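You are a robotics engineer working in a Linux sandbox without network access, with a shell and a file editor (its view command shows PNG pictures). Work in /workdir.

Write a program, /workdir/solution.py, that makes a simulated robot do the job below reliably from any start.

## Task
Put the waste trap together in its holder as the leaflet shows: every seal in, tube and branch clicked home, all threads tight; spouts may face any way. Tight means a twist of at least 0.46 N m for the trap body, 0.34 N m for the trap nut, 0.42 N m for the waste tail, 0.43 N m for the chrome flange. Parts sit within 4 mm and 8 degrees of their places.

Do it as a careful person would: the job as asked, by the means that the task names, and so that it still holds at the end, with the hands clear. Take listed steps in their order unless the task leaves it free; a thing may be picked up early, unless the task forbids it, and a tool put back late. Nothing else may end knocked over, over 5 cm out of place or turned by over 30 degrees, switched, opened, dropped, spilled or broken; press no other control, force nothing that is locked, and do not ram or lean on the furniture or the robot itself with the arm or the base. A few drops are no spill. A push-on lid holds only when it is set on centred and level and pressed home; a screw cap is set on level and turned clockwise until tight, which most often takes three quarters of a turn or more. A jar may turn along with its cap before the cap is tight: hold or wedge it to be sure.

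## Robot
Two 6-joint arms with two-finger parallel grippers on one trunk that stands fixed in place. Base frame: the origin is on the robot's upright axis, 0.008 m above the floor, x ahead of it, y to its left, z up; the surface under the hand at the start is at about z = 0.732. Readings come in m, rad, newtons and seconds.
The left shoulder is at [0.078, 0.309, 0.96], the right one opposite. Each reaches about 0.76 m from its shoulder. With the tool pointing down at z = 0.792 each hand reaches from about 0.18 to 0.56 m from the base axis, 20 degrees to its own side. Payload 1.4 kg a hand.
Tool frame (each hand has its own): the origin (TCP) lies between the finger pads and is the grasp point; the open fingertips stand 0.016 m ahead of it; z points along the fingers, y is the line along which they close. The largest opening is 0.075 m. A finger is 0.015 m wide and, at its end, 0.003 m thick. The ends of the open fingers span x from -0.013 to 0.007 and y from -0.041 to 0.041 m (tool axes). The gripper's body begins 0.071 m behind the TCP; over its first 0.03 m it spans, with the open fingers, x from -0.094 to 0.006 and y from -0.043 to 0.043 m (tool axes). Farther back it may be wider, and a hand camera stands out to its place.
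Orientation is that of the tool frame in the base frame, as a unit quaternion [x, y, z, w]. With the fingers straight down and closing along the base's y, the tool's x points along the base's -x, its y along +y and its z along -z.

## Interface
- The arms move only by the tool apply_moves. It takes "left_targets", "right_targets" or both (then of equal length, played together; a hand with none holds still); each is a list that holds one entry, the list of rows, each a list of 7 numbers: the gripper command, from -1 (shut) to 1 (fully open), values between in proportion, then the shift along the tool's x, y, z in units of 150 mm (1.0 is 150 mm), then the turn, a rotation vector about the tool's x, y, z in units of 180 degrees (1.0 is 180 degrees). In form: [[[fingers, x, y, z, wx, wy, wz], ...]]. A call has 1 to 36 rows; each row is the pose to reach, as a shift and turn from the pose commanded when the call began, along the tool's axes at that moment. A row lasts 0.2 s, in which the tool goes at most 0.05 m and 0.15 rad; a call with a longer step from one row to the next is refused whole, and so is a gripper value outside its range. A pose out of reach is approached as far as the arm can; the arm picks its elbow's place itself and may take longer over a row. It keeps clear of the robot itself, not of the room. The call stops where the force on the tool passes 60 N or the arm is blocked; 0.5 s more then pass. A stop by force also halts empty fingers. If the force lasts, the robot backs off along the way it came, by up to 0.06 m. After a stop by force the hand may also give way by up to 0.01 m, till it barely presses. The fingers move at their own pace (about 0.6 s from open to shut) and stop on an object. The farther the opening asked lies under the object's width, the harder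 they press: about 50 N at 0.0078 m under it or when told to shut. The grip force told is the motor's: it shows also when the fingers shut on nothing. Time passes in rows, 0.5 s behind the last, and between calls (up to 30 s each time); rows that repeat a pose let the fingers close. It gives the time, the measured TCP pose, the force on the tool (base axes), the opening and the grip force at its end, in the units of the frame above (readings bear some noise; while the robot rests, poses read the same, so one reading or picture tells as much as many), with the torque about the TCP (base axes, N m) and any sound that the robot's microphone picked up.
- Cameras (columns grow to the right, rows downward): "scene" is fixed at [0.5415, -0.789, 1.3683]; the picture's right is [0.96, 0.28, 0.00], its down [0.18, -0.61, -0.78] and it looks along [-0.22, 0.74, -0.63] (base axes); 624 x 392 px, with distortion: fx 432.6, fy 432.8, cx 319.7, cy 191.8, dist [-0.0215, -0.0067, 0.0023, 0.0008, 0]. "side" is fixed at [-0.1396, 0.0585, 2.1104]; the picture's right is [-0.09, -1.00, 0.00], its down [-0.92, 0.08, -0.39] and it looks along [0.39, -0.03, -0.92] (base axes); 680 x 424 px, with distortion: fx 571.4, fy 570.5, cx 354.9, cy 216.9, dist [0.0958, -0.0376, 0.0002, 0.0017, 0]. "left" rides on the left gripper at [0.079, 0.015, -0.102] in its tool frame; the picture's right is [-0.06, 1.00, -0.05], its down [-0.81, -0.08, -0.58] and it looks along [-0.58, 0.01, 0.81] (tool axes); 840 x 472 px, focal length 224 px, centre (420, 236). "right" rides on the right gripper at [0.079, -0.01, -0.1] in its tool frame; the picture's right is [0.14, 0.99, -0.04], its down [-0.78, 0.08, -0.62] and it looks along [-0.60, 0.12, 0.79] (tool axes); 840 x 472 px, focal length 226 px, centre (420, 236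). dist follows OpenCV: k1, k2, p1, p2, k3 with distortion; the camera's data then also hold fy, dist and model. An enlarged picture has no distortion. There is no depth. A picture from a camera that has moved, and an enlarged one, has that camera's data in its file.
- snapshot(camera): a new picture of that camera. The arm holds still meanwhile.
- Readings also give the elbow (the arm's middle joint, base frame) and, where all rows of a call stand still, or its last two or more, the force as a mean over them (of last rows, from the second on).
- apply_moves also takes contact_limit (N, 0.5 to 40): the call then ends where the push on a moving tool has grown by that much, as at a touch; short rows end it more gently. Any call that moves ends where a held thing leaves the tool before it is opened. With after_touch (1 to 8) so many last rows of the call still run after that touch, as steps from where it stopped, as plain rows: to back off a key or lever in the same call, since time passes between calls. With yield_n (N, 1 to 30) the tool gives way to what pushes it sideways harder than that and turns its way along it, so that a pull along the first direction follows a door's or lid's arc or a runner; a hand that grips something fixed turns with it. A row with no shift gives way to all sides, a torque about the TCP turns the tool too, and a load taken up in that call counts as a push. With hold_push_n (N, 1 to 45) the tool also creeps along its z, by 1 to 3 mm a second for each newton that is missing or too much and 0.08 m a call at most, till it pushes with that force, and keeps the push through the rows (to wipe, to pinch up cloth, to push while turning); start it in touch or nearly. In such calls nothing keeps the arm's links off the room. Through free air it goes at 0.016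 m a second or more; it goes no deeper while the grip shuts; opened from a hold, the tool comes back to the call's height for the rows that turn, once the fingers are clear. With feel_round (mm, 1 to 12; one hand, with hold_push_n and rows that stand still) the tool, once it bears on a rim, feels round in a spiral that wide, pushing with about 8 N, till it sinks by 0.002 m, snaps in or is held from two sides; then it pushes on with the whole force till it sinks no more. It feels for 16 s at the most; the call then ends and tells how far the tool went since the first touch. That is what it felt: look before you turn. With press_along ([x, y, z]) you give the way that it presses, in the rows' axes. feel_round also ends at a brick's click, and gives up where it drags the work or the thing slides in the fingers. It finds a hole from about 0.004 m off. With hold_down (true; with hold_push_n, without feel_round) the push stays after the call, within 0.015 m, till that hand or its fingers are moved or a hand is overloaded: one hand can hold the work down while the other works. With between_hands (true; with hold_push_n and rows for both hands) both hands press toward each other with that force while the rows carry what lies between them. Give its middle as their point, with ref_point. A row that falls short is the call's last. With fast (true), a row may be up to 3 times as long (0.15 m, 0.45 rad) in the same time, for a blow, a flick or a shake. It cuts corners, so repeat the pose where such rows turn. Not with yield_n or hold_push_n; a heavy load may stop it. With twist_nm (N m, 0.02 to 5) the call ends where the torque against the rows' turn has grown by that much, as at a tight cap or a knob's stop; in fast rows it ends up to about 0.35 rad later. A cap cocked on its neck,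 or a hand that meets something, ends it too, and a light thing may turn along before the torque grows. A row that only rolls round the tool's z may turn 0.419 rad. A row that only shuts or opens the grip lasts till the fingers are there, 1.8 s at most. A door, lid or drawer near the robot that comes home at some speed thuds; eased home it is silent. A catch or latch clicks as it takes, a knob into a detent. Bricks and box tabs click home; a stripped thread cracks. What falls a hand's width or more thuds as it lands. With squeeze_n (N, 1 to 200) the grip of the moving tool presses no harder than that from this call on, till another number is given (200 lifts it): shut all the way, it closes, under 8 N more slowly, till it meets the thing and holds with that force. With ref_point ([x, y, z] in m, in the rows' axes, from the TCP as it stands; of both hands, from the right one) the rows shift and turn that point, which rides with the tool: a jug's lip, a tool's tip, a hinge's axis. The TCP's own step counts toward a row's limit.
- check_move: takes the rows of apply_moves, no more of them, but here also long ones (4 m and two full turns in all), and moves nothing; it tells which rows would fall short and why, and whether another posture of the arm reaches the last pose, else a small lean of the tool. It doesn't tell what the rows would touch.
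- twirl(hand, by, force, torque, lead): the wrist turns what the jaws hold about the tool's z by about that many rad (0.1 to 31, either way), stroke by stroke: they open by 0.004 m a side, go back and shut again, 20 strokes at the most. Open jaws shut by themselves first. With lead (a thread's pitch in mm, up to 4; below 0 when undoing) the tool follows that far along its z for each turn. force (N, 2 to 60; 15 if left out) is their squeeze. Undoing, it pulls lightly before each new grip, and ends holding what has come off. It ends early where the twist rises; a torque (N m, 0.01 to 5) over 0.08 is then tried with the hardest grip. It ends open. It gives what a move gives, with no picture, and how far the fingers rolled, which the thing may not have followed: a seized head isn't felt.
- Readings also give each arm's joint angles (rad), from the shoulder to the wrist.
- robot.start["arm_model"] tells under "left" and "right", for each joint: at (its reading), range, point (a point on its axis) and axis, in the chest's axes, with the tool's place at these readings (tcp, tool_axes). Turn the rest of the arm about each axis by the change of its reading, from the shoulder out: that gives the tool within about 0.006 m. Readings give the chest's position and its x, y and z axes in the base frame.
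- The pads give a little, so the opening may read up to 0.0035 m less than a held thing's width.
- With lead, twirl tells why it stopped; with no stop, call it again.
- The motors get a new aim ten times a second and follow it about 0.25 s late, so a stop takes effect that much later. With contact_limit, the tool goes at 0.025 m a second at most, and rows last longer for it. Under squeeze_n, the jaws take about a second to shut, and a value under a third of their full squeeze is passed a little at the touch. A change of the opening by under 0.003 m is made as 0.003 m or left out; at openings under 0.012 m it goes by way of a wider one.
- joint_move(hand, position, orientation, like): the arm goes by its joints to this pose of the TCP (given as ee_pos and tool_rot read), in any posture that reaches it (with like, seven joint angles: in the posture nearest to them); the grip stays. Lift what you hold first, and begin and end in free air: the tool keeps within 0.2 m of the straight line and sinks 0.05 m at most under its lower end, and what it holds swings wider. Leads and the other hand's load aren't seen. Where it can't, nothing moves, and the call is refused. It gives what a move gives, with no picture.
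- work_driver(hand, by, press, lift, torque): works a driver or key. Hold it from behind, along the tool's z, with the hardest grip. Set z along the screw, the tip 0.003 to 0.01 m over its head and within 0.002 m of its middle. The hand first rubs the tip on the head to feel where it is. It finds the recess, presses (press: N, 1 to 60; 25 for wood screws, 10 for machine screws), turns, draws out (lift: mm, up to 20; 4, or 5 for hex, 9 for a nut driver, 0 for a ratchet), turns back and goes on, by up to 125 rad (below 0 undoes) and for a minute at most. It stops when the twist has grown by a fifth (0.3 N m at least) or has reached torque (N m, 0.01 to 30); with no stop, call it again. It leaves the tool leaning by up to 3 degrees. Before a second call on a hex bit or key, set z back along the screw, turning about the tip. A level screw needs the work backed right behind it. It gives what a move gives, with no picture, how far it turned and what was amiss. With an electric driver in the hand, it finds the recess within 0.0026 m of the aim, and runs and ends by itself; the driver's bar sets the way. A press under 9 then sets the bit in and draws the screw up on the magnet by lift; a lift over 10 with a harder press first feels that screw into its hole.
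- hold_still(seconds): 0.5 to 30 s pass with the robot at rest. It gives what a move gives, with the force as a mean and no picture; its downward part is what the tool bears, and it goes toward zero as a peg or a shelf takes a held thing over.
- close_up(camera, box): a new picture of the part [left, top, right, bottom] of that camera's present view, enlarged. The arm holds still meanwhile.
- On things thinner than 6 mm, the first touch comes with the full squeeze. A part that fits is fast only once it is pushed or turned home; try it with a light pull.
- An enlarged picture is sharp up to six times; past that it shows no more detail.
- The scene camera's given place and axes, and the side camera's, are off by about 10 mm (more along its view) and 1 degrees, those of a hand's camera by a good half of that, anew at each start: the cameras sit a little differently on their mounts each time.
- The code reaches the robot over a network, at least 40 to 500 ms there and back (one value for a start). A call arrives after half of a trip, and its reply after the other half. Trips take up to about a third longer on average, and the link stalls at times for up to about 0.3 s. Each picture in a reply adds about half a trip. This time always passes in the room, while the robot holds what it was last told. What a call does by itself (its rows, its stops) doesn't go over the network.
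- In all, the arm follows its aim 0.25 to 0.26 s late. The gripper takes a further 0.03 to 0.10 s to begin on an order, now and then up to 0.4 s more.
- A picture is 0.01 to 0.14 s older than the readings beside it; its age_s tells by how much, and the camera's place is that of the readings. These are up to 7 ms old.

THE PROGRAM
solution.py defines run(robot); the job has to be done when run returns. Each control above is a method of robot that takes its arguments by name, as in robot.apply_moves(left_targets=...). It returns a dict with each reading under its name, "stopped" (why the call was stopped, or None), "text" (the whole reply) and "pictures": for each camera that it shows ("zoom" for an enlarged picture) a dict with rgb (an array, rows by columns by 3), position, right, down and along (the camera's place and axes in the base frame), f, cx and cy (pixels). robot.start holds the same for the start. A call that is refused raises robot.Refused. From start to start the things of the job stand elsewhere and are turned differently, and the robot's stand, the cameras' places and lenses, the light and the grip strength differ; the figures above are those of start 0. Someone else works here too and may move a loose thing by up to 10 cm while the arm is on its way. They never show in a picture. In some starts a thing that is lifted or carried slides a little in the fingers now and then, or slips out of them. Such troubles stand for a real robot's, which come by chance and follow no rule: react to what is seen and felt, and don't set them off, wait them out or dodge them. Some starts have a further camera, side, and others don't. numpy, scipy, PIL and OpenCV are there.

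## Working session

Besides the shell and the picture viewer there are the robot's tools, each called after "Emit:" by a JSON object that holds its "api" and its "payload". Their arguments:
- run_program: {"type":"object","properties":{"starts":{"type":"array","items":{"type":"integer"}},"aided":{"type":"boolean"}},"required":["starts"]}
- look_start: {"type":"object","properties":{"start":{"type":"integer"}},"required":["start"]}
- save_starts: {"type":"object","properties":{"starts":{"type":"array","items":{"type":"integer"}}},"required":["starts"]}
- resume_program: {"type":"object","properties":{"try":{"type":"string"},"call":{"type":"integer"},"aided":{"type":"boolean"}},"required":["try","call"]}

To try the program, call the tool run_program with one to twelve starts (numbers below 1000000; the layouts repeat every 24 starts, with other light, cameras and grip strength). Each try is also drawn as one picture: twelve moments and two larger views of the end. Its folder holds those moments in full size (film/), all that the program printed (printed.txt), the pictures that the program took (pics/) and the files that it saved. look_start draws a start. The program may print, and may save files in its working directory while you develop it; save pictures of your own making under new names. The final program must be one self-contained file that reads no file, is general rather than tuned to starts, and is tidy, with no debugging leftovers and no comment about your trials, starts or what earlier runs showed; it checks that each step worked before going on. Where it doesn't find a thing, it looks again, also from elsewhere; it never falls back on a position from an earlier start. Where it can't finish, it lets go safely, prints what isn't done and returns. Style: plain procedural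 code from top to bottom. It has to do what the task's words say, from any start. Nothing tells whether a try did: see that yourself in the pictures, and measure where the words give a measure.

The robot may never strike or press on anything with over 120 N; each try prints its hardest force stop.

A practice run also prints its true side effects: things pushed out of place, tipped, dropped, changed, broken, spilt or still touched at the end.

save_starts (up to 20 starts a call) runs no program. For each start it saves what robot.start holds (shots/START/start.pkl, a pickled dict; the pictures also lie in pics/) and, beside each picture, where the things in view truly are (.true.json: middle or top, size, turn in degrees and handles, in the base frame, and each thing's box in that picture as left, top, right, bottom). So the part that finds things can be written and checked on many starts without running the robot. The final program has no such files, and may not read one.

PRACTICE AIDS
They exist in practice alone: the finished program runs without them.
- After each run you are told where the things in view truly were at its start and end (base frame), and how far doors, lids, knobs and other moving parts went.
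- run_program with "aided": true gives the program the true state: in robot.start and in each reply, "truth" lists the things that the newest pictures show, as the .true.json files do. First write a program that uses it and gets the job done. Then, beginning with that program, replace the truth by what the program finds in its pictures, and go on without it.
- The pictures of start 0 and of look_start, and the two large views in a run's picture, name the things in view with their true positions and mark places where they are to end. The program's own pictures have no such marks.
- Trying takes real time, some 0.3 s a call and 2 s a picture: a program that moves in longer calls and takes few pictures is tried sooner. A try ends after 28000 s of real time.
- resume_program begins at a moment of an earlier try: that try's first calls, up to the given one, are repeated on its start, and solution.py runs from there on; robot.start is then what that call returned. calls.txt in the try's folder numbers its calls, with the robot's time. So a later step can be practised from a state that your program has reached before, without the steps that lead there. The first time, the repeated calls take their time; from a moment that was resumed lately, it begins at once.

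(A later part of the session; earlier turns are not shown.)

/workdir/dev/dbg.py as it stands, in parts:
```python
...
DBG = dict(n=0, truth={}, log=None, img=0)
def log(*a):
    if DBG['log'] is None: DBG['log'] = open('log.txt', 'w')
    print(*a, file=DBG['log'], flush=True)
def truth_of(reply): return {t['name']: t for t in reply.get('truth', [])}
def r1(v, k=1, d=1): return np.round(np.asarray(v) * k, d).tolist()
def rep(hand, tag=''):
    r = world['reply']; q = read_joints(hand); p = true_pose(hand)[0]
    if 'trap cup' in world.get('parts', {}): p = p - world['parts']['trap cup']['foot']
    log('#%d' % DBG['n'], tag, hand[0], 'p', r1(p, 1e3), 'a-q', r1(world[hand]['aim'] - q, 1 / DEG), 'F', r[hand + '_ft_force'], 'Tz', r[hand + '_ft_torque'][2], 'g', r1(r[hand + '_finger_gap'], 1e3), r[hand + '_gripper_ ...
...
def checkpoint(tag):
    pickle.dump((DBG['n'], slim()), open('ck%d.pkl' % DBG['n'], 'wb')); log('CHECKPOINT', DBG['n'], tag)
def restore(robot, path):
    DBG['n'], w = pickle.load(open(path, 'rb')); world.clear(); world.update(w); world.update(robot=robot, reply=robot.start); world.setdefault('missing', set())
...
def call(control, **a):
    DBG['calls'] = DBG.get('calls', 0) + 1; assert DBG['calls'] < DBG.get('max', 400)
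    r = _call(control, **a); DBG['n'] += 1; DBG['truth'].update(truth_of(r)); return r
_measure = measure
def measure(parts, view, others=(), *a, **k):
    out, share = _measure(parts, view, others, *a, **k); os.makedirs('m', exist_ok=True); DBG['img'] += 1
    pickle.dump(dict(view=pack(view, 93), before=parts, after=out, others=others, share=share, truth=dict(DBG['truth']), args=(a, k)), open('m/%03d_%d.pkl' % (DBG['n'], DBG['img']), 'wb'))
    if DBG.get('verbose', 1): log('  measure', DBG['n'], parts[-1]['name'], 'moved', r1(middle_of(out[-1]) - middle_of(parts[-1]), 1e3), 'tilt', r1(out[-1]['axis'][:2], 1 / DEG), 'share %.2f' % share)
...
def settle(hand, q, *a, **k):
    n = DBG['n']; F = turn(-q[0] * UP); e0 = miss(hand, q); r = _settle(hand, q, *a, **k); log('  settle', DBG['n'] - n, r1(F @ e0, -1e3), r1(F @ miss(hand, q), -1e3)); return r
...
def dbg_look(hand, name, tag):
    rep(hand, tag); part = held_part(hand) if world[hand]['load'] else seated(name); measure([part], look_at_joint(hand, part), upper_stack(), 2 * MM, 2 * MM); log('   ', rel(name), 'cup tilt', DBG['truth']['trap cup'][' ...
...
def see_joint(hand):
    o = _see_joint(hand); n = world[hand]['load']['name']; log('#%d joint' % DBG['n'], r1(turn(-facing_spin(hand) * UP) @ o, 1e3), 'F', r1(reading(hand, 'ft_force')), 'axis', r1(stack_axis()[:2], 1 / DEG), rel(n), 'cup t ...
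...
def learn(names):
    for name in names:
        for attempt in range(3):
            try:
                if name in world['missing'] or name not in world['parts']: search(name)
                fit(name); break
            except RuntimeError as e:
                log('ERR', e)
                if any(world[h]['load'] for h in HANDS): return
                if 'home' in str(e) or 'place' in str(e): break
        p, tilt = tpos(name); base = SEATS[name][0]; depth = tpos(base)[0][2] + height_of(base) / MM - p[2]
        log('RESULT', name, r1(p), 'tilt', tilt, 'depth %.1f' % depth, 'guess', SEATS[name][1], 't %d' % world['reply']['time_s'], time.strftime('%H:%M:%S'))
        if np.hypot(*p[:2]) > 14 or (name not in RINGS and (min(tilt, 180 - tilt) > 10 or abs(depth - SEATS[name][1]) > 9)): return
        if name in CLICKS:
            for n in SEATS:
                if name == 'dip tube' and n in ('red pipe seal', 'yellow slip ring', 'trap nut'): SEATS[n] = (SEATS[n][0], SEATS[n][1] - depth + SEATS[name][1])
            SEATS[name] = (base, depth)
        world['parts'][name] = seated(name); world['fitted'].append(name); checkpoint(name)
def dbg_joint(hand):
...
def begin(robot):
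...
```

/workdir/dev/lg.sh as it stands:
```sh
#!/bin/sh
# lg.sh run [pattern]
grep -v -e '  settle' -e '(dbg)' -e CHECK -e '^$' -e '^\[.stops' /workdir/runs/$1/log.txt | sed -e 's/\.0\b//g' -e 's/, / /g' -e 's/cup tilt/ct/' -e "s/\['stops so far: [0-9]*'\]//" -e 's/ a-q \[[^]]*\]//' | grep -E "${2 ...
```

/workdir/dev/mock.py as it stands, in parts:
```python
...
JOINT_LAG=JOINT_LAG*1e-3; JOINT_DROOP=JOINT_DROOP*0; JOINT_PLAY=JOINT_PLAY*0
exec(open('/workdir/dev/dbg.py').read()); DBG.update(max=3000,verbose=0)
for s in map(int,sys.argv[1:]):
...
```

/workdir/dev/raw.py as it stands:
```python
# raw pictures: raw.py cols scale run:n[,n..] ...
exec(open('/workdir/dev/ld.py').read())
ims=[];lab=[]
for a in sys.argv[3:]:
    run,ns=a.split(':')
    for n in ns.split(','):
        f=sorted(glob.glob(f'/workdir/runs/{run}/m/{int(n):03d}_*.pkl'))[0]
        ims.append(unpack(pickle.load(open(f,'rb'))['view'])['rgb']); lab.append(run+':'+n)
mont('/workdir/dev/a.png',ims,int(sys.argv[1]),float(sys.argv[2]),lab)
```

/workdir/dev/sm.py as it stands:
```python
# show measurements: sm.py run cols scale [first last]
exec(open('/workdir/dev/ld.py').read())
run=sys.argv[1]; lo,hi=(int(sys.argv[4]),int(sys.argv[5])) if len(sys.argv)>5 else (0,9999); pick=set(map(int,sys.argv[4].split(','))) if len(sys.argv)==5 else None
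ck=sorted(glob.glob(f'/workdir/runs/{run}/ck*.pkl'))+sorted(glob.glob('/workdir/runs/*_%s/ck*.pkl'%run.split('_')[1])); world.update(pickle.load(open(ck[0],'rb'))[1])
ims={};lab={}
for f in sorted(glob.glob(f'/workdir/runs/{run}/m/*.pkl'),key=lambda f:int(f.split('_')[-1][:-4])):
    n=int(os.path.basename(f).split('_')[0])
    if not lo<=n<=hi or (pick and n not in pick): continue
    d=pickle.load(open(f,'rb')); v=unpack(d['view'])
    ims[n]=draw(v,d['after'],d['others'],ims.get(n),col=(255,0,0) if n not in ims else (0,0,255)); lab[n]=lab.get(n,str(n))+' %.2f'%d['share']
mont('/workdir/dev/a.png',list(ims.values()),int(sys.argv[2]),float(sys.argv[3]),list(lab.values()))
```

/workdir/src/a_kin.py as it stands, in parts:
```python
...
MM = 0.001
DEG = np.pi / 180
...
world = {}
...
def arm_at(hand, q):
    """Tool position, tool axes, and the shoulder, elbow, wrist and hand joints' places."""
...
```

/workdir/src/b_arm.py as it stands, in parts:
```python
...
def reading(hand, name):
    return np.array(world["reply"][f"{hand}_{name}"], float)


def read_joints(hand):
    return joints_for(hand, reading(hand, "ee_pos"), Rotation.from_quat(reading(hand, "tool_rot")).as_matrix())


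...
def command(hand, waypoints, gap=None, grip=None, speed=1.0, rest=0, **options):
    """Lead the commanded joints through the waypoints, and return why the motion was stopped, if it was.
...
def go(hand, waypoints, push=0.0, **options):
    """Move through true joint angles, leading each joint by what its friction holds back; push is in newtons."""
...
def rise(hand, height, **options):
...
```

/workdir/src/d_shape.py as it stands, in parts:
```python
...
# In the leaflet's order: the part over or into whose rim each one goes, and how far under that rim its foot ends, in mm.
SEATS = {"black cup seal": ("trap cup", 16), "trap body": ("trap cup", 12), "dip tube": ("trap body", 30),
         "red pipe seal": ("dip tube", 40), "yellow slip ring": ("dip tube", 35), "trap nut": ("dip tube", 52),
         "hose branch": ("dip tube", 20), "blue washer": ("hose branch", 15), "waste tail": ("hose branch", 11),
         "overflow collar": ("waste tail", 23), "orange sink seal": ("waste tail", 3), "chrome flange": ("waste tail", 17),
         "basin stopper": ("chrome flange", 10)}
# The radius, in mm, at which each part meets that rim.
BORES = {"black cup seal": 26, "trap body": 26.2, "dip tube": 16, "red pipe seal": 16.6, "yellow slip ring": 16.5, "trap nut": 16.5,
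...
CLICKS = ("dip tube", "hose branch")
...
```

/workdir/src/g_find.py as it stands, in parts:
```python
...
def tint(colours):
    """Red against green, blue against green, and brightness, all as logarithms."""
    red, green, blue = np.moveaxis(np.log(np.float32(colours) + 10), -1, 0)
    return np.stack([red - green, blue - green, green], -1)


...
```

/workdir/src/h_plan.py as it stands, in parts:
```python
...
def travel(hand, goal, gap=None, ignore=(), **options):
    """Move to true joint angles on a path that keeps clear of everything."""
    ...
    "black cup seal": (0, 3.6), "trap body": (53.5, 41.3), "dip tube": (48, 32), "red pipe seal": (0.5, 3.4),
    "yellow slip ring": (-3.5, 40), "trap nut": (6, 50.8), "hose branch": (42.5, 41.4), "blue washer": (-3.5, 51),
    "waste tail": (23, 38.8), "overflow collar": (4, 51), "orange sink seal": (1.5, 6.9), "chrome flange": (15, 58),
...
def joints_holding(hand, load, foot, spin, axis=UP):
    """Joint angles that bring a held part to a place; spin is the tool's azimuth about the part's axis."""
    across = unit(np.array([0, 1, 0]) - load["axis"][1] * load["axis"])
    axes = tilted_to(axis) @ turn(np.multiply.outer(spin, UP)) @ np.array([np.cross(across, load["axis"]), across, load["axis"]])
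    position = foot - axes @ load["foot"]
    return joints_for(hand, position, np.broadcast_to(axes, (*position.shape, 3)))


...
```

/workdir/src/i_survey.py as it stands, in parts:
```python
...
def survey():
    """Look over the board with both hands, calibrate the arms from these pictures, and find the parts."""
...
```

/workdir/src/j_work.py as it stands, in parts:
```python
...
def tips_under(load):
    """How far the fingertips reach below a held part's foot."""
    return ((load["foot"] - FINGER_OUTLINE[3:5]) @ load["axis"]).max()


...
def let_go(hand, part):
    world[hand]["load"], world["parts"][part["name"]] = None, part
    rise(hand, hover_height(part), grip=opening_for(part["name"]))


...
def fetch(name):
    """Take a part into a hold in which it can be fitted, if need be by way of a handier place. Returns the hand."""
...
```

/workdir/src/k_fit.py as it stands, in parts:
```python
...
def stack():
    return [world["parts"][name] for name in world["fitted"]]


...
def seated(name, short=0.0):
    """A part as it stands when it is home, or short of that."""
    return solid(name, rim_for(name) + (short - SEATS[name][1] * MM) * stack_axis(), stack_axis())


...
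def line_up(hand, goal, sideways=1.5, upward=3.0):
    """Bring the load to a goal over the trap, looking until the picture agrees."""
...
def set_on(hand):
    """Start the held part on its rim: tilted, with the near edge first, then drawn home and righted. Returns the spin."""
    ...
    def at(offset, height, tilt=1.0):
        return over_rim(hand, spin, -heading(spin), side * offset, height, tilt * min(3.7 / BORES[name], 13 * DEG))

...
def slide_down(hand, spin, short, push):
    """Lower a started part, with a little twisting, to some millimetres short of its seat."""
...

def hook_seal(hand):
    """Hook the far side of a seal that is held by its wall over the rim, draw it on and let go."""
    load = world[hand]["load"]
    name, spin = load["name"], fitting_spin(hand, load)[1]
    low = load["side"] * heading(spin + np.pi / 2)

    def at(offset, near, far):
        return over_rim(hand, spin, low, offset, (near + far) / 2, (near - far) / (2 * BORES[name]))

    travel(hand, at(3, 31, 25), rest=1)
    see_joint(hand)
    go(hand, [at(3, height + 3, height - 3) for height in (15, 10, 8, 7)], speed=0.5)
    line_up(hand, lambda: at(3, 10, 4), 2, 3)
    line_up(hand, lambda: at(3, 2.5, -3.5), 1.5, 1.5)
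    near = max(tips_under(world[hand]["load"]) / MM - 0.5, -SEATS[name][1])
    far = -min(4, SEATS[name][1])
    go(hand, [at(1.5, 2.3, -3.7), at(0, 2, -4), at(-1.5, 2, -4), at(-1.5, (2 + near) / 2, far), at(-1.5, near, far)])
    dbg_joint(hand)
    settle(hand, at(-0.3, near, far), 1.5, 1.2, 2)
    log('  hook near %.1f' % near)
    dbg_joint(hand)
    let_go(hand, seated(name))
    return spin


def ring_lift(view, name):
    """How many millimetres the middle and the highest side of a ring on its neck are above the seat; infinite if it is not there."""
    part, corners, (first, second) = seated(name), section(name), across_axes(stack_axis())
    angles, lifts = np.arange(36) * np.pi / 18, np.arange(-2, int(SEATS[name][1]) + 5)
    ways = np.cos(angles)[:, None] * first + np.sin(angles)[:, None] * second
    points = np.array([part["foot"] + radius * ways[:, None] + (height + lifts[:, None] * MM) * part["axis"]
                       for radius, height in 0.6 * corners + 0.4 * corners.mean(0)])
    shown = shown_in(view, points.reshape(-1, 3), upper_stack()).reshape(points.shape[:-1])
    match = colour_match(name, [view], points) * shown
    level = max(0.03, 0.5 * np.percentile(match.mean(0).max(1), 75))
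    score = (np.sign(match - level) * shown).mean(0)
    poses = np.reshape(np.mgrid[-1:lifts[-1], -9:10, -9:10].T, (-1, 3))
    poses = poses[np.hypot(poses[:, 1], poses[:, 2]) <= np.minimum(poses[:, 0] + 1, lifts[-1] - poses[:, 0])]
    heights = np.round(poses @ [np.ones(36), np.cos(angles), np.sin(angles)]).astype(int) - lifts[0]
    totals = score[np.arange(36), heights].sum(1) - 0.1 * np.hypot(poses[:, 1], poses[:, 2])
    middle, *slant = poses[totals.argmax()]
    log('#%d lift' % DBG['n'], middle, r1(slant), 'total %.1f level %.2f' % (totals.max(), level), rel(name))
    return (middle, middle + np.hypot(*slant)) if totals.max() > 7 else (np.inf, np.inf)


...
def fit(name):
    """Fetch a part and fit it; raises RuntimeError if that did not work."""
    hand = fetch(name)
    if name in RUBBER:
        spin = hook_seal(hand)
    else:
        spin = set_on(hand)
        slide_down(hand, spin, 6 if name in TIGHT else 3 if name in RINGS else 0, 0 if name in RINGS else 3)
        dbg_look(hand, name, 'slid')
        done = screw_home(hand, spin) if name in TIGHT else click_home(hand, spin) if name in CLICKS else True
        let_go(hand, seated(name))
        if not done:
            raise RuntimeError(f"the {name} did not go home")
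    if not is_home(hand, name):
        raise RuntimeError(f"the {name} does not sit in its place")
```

View /workdir/dev/a.png

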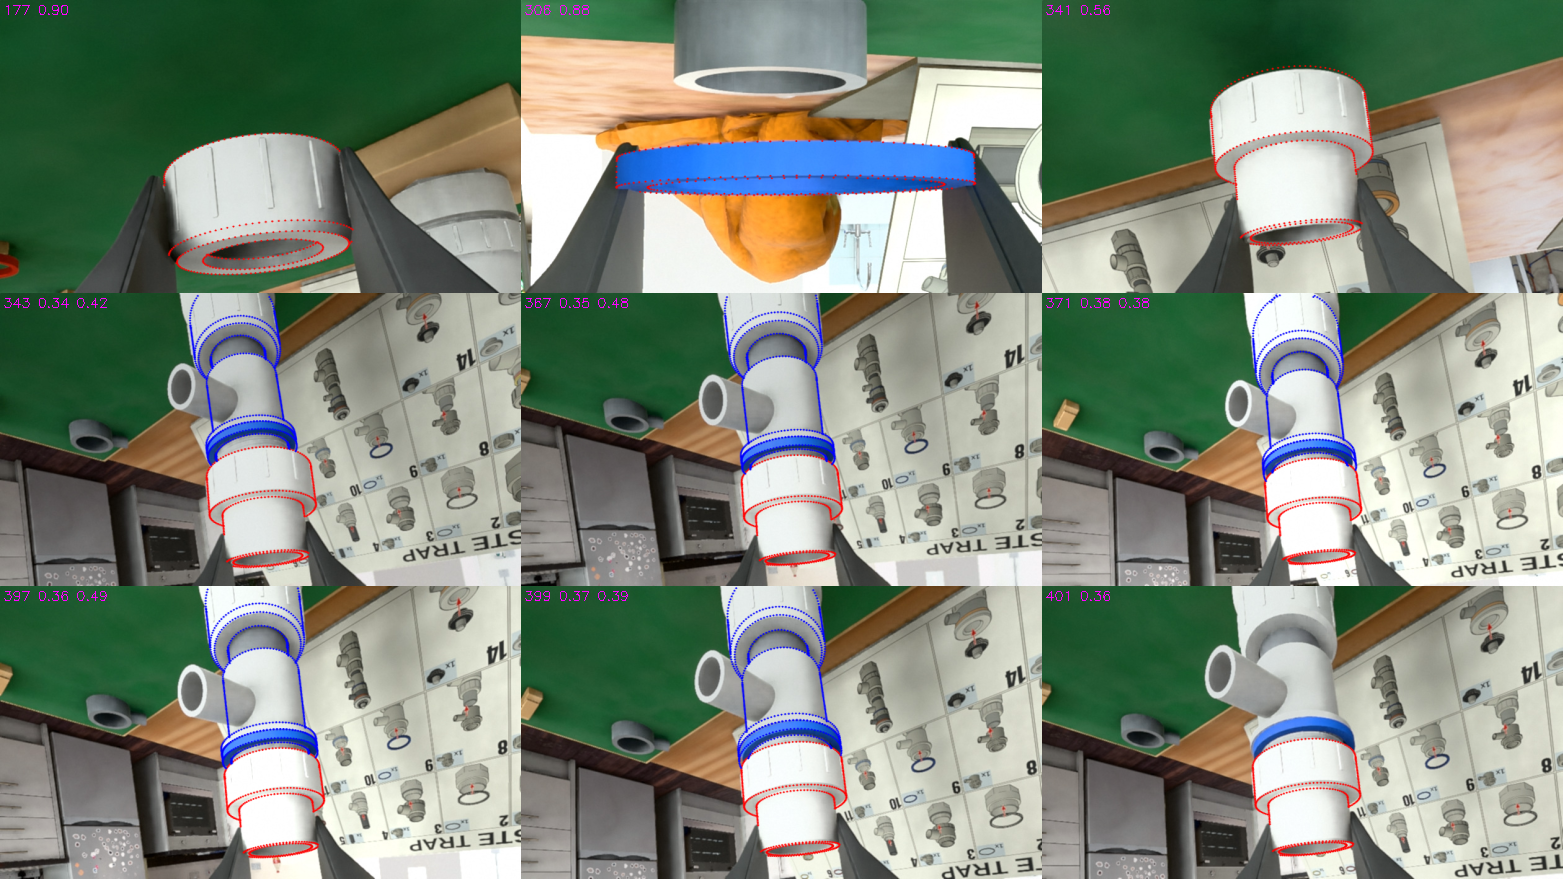

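View /workdir/runs/028_start5/film.png

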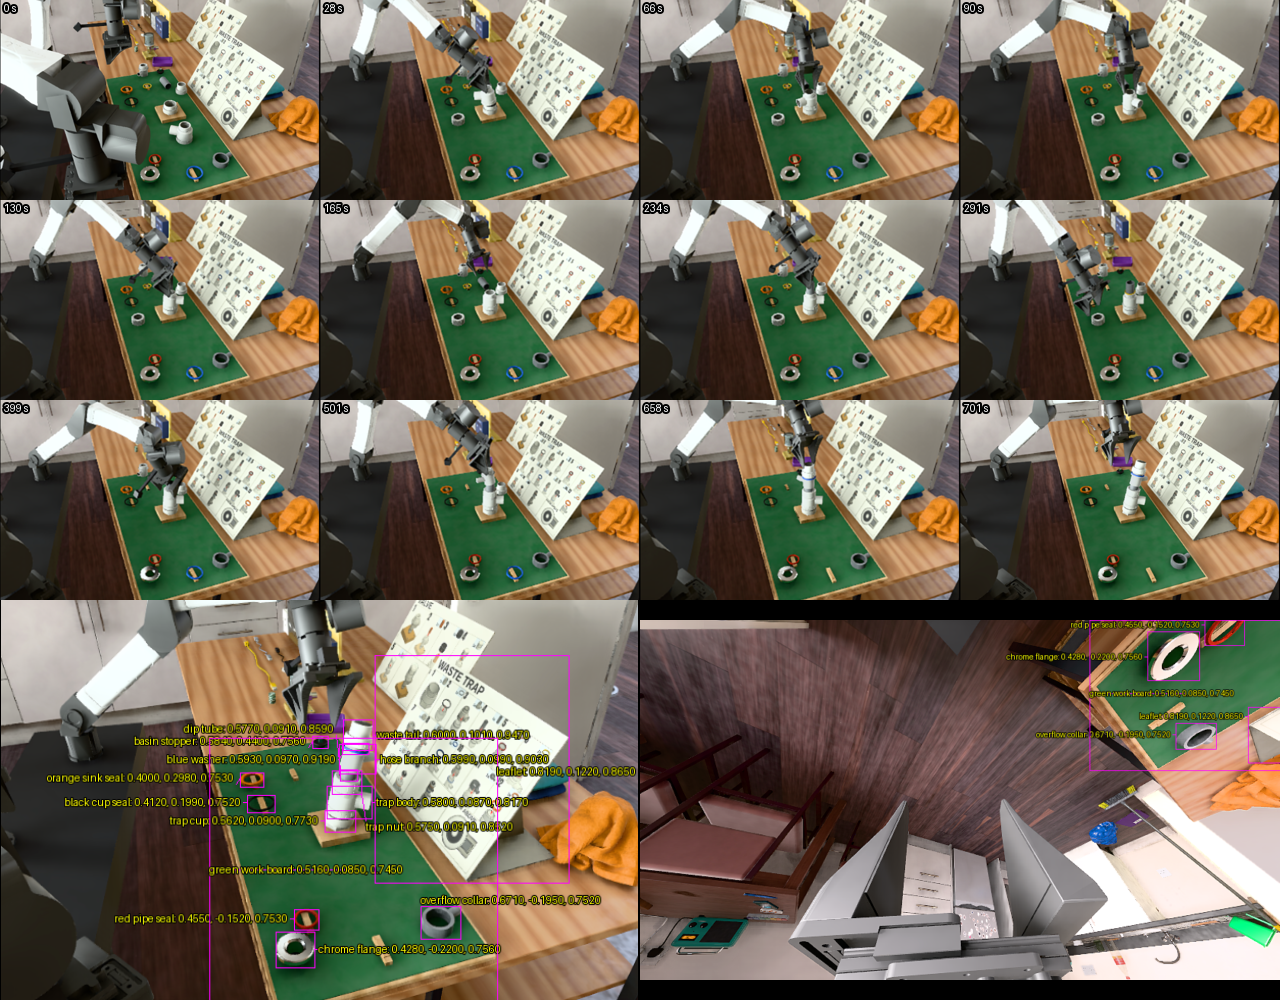

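```bash
cd /workdir && python3 dev/raw.py 3 0.62 028_start0:157,162,164,188,217,244,386 028_start3:211,213 028_start1:126 028_start2:26,28
```

```text
(no output)
```

View /workdir/dev/a.png

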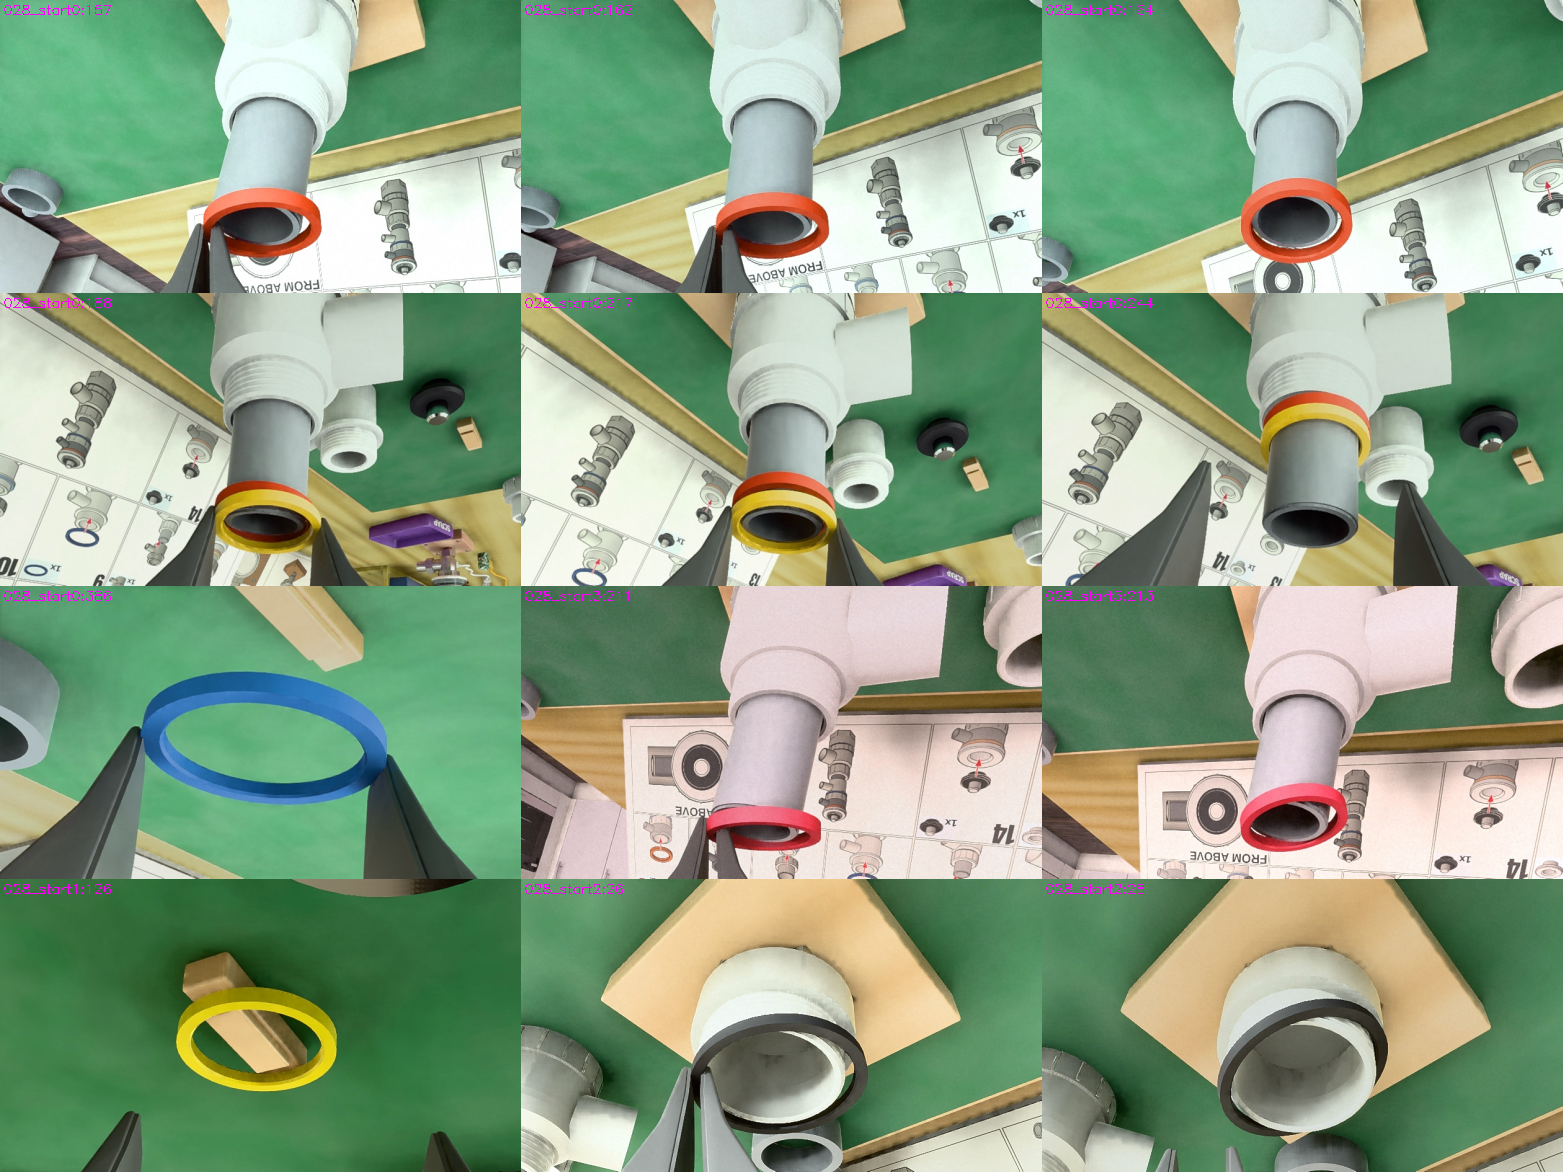

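```bash
cd /workdir
python3 - <<'E'
p='src/k_fit.py'; s=open(p).read()
a=s.index('    travel(hand, at(3, 31, 25), rest=1)'); b=s.index('def ring_lift')
s=s[:a]+'''    travel(hand, at(3, 33, 24), rest=1)
    see_joint(hand)
    for _ in range(4):
        go(hand, [at(3, far + 9, far) for far in (12, 7, 5, 4)], speed=0.5)
        line_up(hand, lambda: at(3, 13, 4), 2, 3)
        settle(hand, at(3, 6, -3), 1.2, 1)
        line_up(hand, lambda: at(0.3, 6, -3), 1, 1.5)
        near = max(tips_under(world[hand]["load"]) / MM - 0.5, -2)
        far = -min(6, SEATS[name][1])
        go(hand, [at(-1, *heights) for heights in np.linspace((6, -3), (near, far), 5)])
        log('  hook near %.1f' % near)
        if np.hypot(*see_joint(hand)[:2]) < 1.7 * MM:
            break
    let_go(hand, seated(name))


'''+s[b:]
s=s.replace("spin = hook_seal(hand)","hook_seal(hand)")
open(p,'w').write(s)
p='src/d_shape.py'; s=open(p).read()
a=s.index('SEATS = {'); b=s.index('# The radius, in mm, at')
s=s[:a]+'''SEATS = {"black cup seal": ("trap cup", 16), "trap body": ("trap cup", 12.5), "dip tube": ("trap body", 26.5),
         "red pipe seal": ("dip tube", 43.5), "yellow slip ring": ("dip tube", 38.5), "trap nut": ("dip tube", 54),
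         "hose branch": ("dip tube", 16), "blue washer": ("hose branch", 15.5), "waste tail": ("hose branch", 12),
         "overflow collar": ("waste tail", 23), "orange sink seal": ("waste tail", 3), "chrome flange": ("waste tail", 17),
         "basin stopper": ("chrome flange", 10)}
'''+s[b:]
open(p,'w').write(s)
p='src/h_plan.py'; s=open(p).read()
s=s.replace('(-3.5, 40)','(-4.5, 40)').replace('(-3.5, 51)','(-5, 51)')
open(p,'w').write(s)
p='src/g_find.py'; s=open(p).read()
s=s.replace("return np.stack([red - green, blue - green, green], -1)","return np.stack([np.clip(red - green, -1.0, 1.3), np.maximum(blue - green, -1.2), green], -1)")
open(p,'w').write(s)
p='dev/dbg.py'; s=open(p).read()
s=s.replace("DBG['truth'].update(truth_of(r)); return r","""DBG['truth'].update(truth_of(r))
    for l in r.get('text', '').split('\\n'):
        if control not in ('close_up', 'snapshot') and l and not l.startswith(('left', 'right', 'chest', 'time_s', 'stops so far')): log('#%d TEXT' % DBG['n'], l[:DBG.get('w', 90)])
    return r""")
a=s.index("        if name in CLICKS:"); b=s.index("        world['parts'][name] = seated(name); world['fitted']")
s=s[:a]+s[b:]
open(p,'w').write(s)
E
cat > dev/e11.py <<'E'
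def wiggle(hand, tag):
    q = world[hand]['aim'].copy(); d = 3 * DEG * np.array([1, 1, -1, 1, 1, 1]); e = []
    for k in (1, -1):
        command(hand, [q + k * d, q + k * d, q], speed=.3); e.append(world[hand]['aim'] - read_joints(hand))
    log('WIGGLE', tag, r1((e[0] + e[1]) / 2, 1 / DEG))
def run(robot):
    DBG.update(max=250, verbose=0, w=400)
    restore(robot, '/workdir/runs/028_start1/ck65.pkl'); name = 'dip tube'
    hand = fetch(name); wiggle(hand, 'before'); spin = set_on(hand); slide_down(hand, spin, 3, 0); dbg_look(hand, name, 'slid')
    q = joints_holding(hand, world[hand]["load"], seated(name)["foot"], spin)
    for push in (0, 3, 6, 10, 15, 20, 25):
        go(hand, [q] * 2, push=push); dbg_look(hand, name, 'press %d' % push)
    go(hand, [q] * 4, push=[18, 10, 4, 0]); rise(hand, 0.012, speed=.3); dbg_look(hand, name, 'pull'); go(hand, [q], speed=.2); dbg_look(hand, name, 'back')
    go(hand, [q] * 8, push=np.linspace(5, 44, 8), rest=2); rep(hand, 'block'); log(sorted(world['reply']))
    let_go(hand, seated(name)); world['fitted'].append(name); rise(hand, .03); wiggle(hand, 'after block')
    call('check_move', **{hand + '_targets': [[[1, 0, 0, 0, 0, 0, 0], [1, 0, 0, 4, 0, 0, 0]]]})
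    q = read_joints(hand); p, A, _ = arm_at(hand, q)
    try:
        call('joint_move', hand=hand, position=p.tolist(), orientation=Rotation.from_matrix(A).as_quat().tolist(), like=reading(hand, 'joint angles').tolist()); world[hand]['aim'] = q; rep(hand, 'jm')
    except robot.Refused as e: log('REFUSED', e)
    wiggle(hand, 'after jm'); checkpoint('tube'); DBG['w'] = 90
    learn(['red pipe seal', 'yellow slip ring'])
E
python3 dev/mock.py 0 && sh dev/mk.sh dev/e11.py && ls runs/028_start1/*.pkl
```

```text
ERR the orange sink seal does not sit in its place
0 total 704 374 117 ['black 21s 18c 7p cpu0', 'trap 105s 38c 9p cpu1', 'dip 63s 45c 13p cpu3', 'red 24s 19c 7p cpu0', 'yellow 29s 22c 9p cpu0', 'trap 108s 40c 10p cpu1', 'hose 31s 25c 10p cpu1', 'blue 28s 22c 9p cpu0', 'waste 115s 44c 9p cpu1', 'overflow 28s 22c 9p cpu0', 'orange 19s 18c 7p cpu0', 'chrome 105s 39c 9p cpu1', 'basin 23s 21c 9p cpu1']
runs/028_start1/ck124.pkl
runs/028_start1/ck65.pkl
runs/028_start1/views132.pkl
runs/028_start1/views140.pkl
```

Emit:
{"api": "resume_program", "payload": {"try": "028_start1", "call": 65, "aided": true}}

```text
start 1: the program crashed; ended at 414 s after 249 calls; force stops 0; side effects: st slip is still touched; picture: runs/029_start1/film.png
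truly, at the start (base frame, m): black cup seal middle [0.468, 0.067, 0.757], turned -88.0 degrees; red pipe seal middle [0.575, 0.152, 0.757], turned -90.0 degrees; yellow slip ring middle [0.414, -0.285, 0.757], turned 69.0 degrees; blue washer middle [0.5, -0.389, 0.757], turned 98.0 degrees; overflow collar middle [0.577, -0.43, 0.757], turned -177.0 degrees; orange sink seal middle [0.478, 0.164, 0.758], turned -114.0 degrees; basin stopper middle [0.664, 0.26, 0.761], turned -2.0 degrees; trap body middle [0.398, 0.0, 0.779], turned 30.0 degrees; dip tube middle [0.725, 0.091, 0.763], turned -132.0 degrees; trap nut middle [0.577, -0.224, 0.759], turned -39.0 degrees; hose branch middle [0.406, -0.149, 0.775], turned -70.0 degrees; waste tail middle [0.546, 0.283, 0.768], turned -39.0 degrees; chrome flange middle [0.342, -0.351, 0.761], turned -30.0 degrees; green work board middle [0.535, -0.071, 0.749], turned -98.0 degrees; trap cup middle [0.577, -0.078, 0.773], turned -98.0 degrees
truly, at the end (base frame, m): black cup seal middle [0.468, 0.067, 0.757], turned -88.0 degrees; red pipe seal middle [0.578, -0.081, 0.894], turned -73.0 degrees; yellow slip ring middle [0.579, -0.075, 0.903], turned 46.0 degrees; blue washer middle [0.5, -0.389, 0.757], turned 98.0 degrees; overflow collar middle [0.577, -0.43, 0.757], turned -177.0 degrees; orange sink seal middle [0.478, 0.164, 0.758], turned -114.0 degrees; basin stopper middle [0.664, 0.26, 0.761], turned -2.0 degrees; trap body middle [0.568, -0.078, 0.821], turned -171.0 degrees; dip tube middle [0.581, -0.076, 0.861], turned -145.0 degrees; trap nut middle [0.577, -0.224, 0.759], turned -39.0 degrees; hose branch middle [0.406, -0.149, 0.775], turned -70.0 degrees; waste tail middle [0.546, 0.283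, 0.768], turned -39.0 degrees; chrome flange middle [0.342, -0.351, 0.761], turned -30.0 degrees; trap cup middle [0.578, -0.077, 0.774], turned -98.0 degrees; green work board middle [0.534, -0.071, 0.749], turned -98.0 degrees; leaflet middle [0.832, -0.115, 0.869], turned -98.0 degrees
Traceback (most recent call last):
  File "solution.py", line 1834, in run
    learn(['red pipe seal', 'yellow slip ring'])
    ~~~~~^^^^^^^^^^^^^^^^^^^^^^^^^^^^^^^^^^^^^^^
  File "solution.py", line 1792, in learn
    fit(name); break
    ~~~^^^^^^
  File "solution.py", line 1717, in fit
    spin = set_on(hand)
  File "solution.py", line 1568, in set_on
    dbg_joint(hand)
    ~~~~~~~~~^^^^^^
  File "solution.py", line 1802, in dbg_joint
    keep = dict(world['parts']), world[hand]['load']; log('   (dbg)'); see_joint(hand); world['parts'], world[hand]['load'] = keep
                                                                       ~~~~~~~~~^^^^^^
  File "solution.py", line 1778, in see_joint
    o = _see_joint(hand); n = world[hand]['load']['name']; log('#%d joint' % DBG['n'], r1(turn(-facing_spin(hand) * UP) @ o, 1e3), 'F', r1(reading(hand, 'ft_force')), 'axis', r1(stack_axis()[:2], 1 / DEG), rel(n), 'cup tilt', DBG['truth']['trap cup']['tilt']); return o
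  File "solution.py", line 1483, in see_joint
    view = look_at_joint(hand, held_part(hand))
  File "solution.py", line 1477, in look_at_joint
    return look(hand, np.r_[box_around(part, 0.01), box_around(solid("trap cup", rim_for(part["name"]) - 0.055 * UP), 0.01)])
  File "solution.py", line 315, in look
    picture = call("close_up", camera=hand, box=box)["pictures"]["zoom"]
              ~~~~^^^^^^^^^^^^^^^^^^^^^^^^^^^^^^^^^^
  File "solution.py", line 1751, in call
    DBG['calls'] = DBG.get('calls', 0) + 1; assert DBG['calls'] < DBG.get('max', 400)
                                                   ^^^^^^^^^^^^^^^^^^^^^^^^^^^^^^^^^^
AssertionError
```

```bash
cd /workdir; sh dev/lg.sh 029_start1 . 420
```

```text
#65 PICK dip tube left lean -45 0 t 136
#77 picked gap 30.4 off [1.2 -0.9 5.5] [-0.7 0.9 -0.7]
#86 PICK dip tube right lean 40 0 t 171
#95 picked gap 31 off [0.2 1.6 -0.9] [-0.5 -1.5 0.5]
WIGGLE before [-0.1 -0.7 -0.1 0.3 0.4 -0.8]
#99 joint [4 3.3 27.8] F [-1.1 -1 -0.4] axis [0.8 -0.2] TRUE [-7 2 131] tilt 13 ct 0
#103 joint [2.6 -1.8 6.4] F [0.2 0 0.2] axis [0.4 -0.3] TRUE [-6 -4 109] tilt 14 ct 0
#106 joint [3.3 0.6 6.6] F [-0.3 0.9 0.5] axis [0.5 -0.4] TRUE [-6 -1 110] tilt 14 ct 0
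#110 joint [2.6 -0.9 -1.2] F [-0.3 0.2 0.3] axis [0.4 -0.4] TRUE [-5 -3 102] tilt 13 ct 0
#112 joint [0.6 -0.3 -4.5] F [1.7 0.6 0.3] axis [-0.3 -1] TRUE [-11 -5 99] tilt 15 ct 2
#114 joint [0.7 -0.1 -7.6] F [-1.5 -0.4 0] axis [0.7 -0.3] TRUE [-1 0 96] tilt 2 ct 0
#115 slid r p [-3.1 -3.1 149.9] F [-0.8 0.3 0.3] Tz -0.04 g 30.7 51.3  
    TRUE [1 0 85] tilt 2 ct 1
#117 press 0 r p [-4.1 -2.8 144.6] F [-0.4 0.3 0.1] Tz 0 g 30.7 50.9  
    TRUE [0 -1 80] tilt 1 ct 0
#119 press 3 r p [-4 -1.9 143.8] F [0.4 0.9 3.4] Tz -0.01 g 30.7 50.9  
    TRUE [0 -1 79] tilt 1 ct 0
#121 press 6 r p [-3.3 -2.8 144.4] F [0.6 0.9 7.6] Tz -0.02 g 30.7 51.3  
    TRUE [0 0 79] tilt 1 ct 0
#123 TEXT heard: snap
#123 press 10 r p [-3.9 -3.1 143.2] F [1.3 0.6 11.3] Tz -0.02 g 30.7 51.3  
    TRUE [-1 -1 78] tilt 1 ct 0
#125 press 15 r p [-5.4 -2.9 142.9] F [1.8 1.1 17.2] Tz 0.02 g 30.7 51.3  
    TRUE [-1 -1 78] tilt 1 ct 0
#127 press 20 r p [-7 -2.2 140.8] F [0.3 0.8 22] Tz -0.02 g 30.7 50.8  
    TRUE [-1 -1 78] tilt 1 ct 0
#129 press 25 r p [-7.1 -3.2 137.3] F [1.5 0.9 23.6] Tz 0.03 g 30.7 51.3  
    TRUE [-1 -1 78] tilt 1 ct 0
#132 pull r p [-7.2 -3.6 145.2] F [1.8 0.2 -2] Tz 0.03 g 30.7 50.4  
    TRUE [-2 -1 78] tilt 1 ct 1
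#134 back r p [-7.7 -3.4 143.4] F [-2.5 -1.5 -0.3] Tz 0.02 g 30.7 51.2  
    TRUE [-2 0 79] tilt 1 ct 1
#136 TEXT stopped in row 17 (right hand): the arm was blocked; the commanded pose is now the measured one
#136 block r p [-7.6 -2 141.3] F [-4.2 -0.7 5.2] Tz 0 g 30.7 51.1  stopped in row 17 (right hand): the arm was blocked; the commanded pose is now the measure
['chest axes' 'chest position' 'left_ee_pos' 'left_elbow' 'left_finger_gap' 'left_ft_force' 'left_ft_torque' 'left_gripper_force' 'left_joint angles' 'left_mean force' 'left_tool_rot' 'pictures' "right joints allow a turn about the tool's z of" 'right_ee_pos' 'right_elbow' 'right_finger_gap' 'right_ft_force' 'right_ft_torque' 'right_gripper_force' 'right_joint angles' 'right_mean force' 'right_tool_rot' 'stopped' 'st
WIGGLE after block [-0.1 -3 2.1 -3.4 0.4 0.3]
#142 jm r p [-12.2 -13 203] F [-0.8 0 0.1] Tz 0.03 g 53.6 0  
WIGGLE after jm [0.1 -0.1 -0.5 0.2 -0.1 0]
#144 PICK red pipe seal left lean 50 -1 t 242
#156 picked gap 2.2 off [6.1 -0.1 0.4] [-1.5 1.5 1.9]
#158 joint [-8.4 -11.7 20] F [-1 1.6 -0.2] axis [0.8 -0.1] TRUE [-13 -8 175] tilt 15 ct 0
#165 joint [2.4 -4.7 11.6] F [-0.7 -0.2 0] axis [0.6 -0] TRUE [-1 -7 166] tilt 16 ct 0
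#167 joint [-0 -0.7 10] F [-1.3 1.5 0.1] axis [0.5 0] TRUE [-1 -4 163] tilt 17 ct 0
#169 joint [1.4 -2.2 9.2] F [-0.4 0.2 0.9] axis [0.5 0.1] TRUE [-3 -6 162] tilt 17 ct 0
#178 joint [-2 -1.1 2] F [-2.5 1.7 -0.1] axis [0.6 -0.1] TRUE [-4 -3 155] tilt 19 ct 0
#183 joint [-2 -1 2.8] F [0.3 -1.1 -0.2] axis [0.5 0.1] TRUE [-2 -4 156] tilt 19 ct 0
#187 joint [1 -1.1 1] F [-0.7 0.3 -1.1] axis [0.5 0] TRUE [-1 -5 155] tilt 20 ct 0
  hook near -2
#189 joint [-1.8 -5.3 3.9] F [1.8 -1.5 3.2] axis [1.5 -0.5] TRUE [-7 -7 149] tilt 8 ct 1
#196 joint [3 -0.5 8] F [-1.6 1.5 -0.1] axis [1 -0.4] TRUE [-1 -5 151] tilt 20 ct 0
#199 joint [4.2 -7.7 7.1] F [0.8 -1.6 0.1] axis [1.2 -0.4] TRUE [-5 -6 153] tilt 20 ct 0
#202 joint [-0.6 -5.2 7.4] F [1.7 -1.2 -0.3] axis [1.2 -0.4] TRUE [-6 -1 153] tilt 21 ct 0
#209 joint [2.1 -2.3 2.1] F [-0.2 0.2 0.3] axis [0.6 1.1] TRUE [-2 2 148] tilt 22 ct 1
#214 joint [0.6 -2.1 1.7] F [-1.6 -0.3 -0.1] axis [0.7 2] TRUE [-1 3 147] tilt 22 ct 2
#219 joint [2.4 -1.5 4] F [0.9 -1.5 -0.3] axis [0.5 1.8] TRUE [0 2 150] tilt 22 ct 2
  hook near 0.7
#221 joint [2.2 -3.3 1.6] F [-0.4 0.9 2] axis [-0.6 0.8] TRUE [-4 0 148] tilt 10 ct 1
#228 joint [-3.4 -3.3 7.4] F [-0.5 1.1 0.3] axis [-0.4 0.7] TRUE [-7 2 153] tilt 17 ct 0
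#232 joint [1.9 -3.4 10.4] F [0.3 -0.3 0.6] axis [-0.6 0.8] TRUE [-3 0 156] tilt 17 ct 0
#234 joint [1.2 -3.2 9.7] F [-0.4 0.6 0.6] axis [-0.6 0.8] TRUE [-4 0 155] tilt 17 ct 0
#243 joint [1.7 -1.4 6.7] F [-2.4 0.9 1.3] axis [-0.4 0.9] TRUE [-1 0 152] tilt 17 ct 0
#248 joint [2 -1.6 2.2] F [0 0.3 1.2] axis [-0.2 1.7] TRUE [-1 1 148] tilt 17 ct 1
#250 joint [-1.2 -1.3 2.3] F [1 -1.8 1.1] axis [1.1 1.1] TRUE [-1 3 148] tilt 17 ct 1
  hook near -0.3
#252 joint [-4.1 -0.4 -0.2] F [-0.9 0.3 1.6] axis [-0 0.9] TRUE [-3 0 146] tilt 13 ct 2
#257 joint [-2.1 -2.3 -0.8] F [-0.4 0.2 -2.3] axis [-0.2 -1.1] TRUE [-4 -6 145] tilt 19 ct 1
#263 joint [-1.1 -7.7 14.1] F [-0.6 0.7 -0.7] axis [1.6 -0.9] TRUE [-3 -10 160] tilt 19 ct 0
#268 joint [0.2 -3.1 10.2] F [0.2 1.2 0.2] axis [1.2 -0.5] TRUE [2 -8 155] tilt 20 ct 0
#277 joint [8.9 -2.3 6.2] F [-0.7 0.6 1.7] axis [0.4 0.9] TRUE [4 -8 151] tilt 20 ct 1
#283 joint [3.8 4.6 12.3] F [-1 0.8 -0.7] axis [0.6 -0] TRUE [3 -4 156] tilt 19 ct 0
#289 joint [1.8 -2.2 5.2] F [-0.3 0.3 0.2] axis [0.6 -0.1] TRUE [-4 -5 149] tilt 19 ct 0
  hook near 0
#291 joint [1.6 -4.3 2.8] F [0.4 0 2.9] axis [1.8 -1.1] TRUE [-2 -9 147] tilt 12 ct 2
#293 lift 38 [4 -7] total -0.3 level 0.27 TRUE [-4 -6 144] tilt 33
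ERR the red pipe seal does not sit in its place
RESULT red pipe seal [-4 -6 143.5] tilt 33 depth 4.5 guess 43.5 t 386 17:52:50
#293 PICK yellow slip ring right lean 35 0 t 386
#300 picked gap 38.4 off [1.2 0.4 0.8] [0.6 0.5 -0.4]
#302 joint [-2 -5 28.9] F [-2.6 -1.4 -1.3] axis [1.3 0] TRUE [-1 -5 176] tilt 13 ct 0
#305 joint [-5.4 0.1 7.4] F [1.1 0.4 0.2] axis [1.3 0.1] TRUE [-5 -1 156] tilt 12 ct 0
#308 joint [-3 0.6 6.9] F [-0.4 -0.6 -1.5] axis [1.4 0.1] TRUE [-3 0 155] tilt 13 ct 0
#313 joint [-2.7 1.6 4.8] F [0.3 0 1.6] axis [2.1 0.6] TRUE [-2 1 153] tilt 13 ct 1
```

```bash
cd /workdir
ls runs/029_start1/m | tr '\n' ' ' | cut -c1-600; sed -n '/#144 PICK/,/#158/p' runs/029_start1/log.txt | grep settle; python3 dev/sm.py 029_start1 3 0.62 144 189
```

```text
068_1.pkl 077_2.pkl 079_3.pkl 089_4.pkl 095_5.pkl 099_6.pkl 099_7.pkl 103_8.pkl 103_9.pkl 106_10.pkl 106_11.pkl 110_12.pkl 110_13.pkl 112_14.pkl 112_15.pkl 114_16.pkl 114_17.pkl 116_18.pkl 118_19.pkl 120_20.pkl 122_21.pkl 124_22.pkl 126_23.pkl 128_24.pkl 130_25.pkl 133_26.pkl 135_27.pkl 147_28.pkl 156_29.pkl 158_30.pkl 158_31.pkl 165_32.pkl 165_33.pkl 167_34.pkl 167_35.pkl 169_36.pkl 169_37.pkl 178_38.pkl 178_39.pkl 183_40.pkl 183_41.pkl 187_42.pkl 187_43.pkl 189_44.pkl 189_45.pkl 196_46.pkl 196_47.pkl 199_48.pkl 199_49.pkl 202_50.pkl 202_51.pkl 209_52.pkl 209_53.pkl 214_54.pkl 214_55.pkl 219_
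  settle 5 [-0.8, -2.2, 1.9] [2.4, -0.1, -0.2]
```

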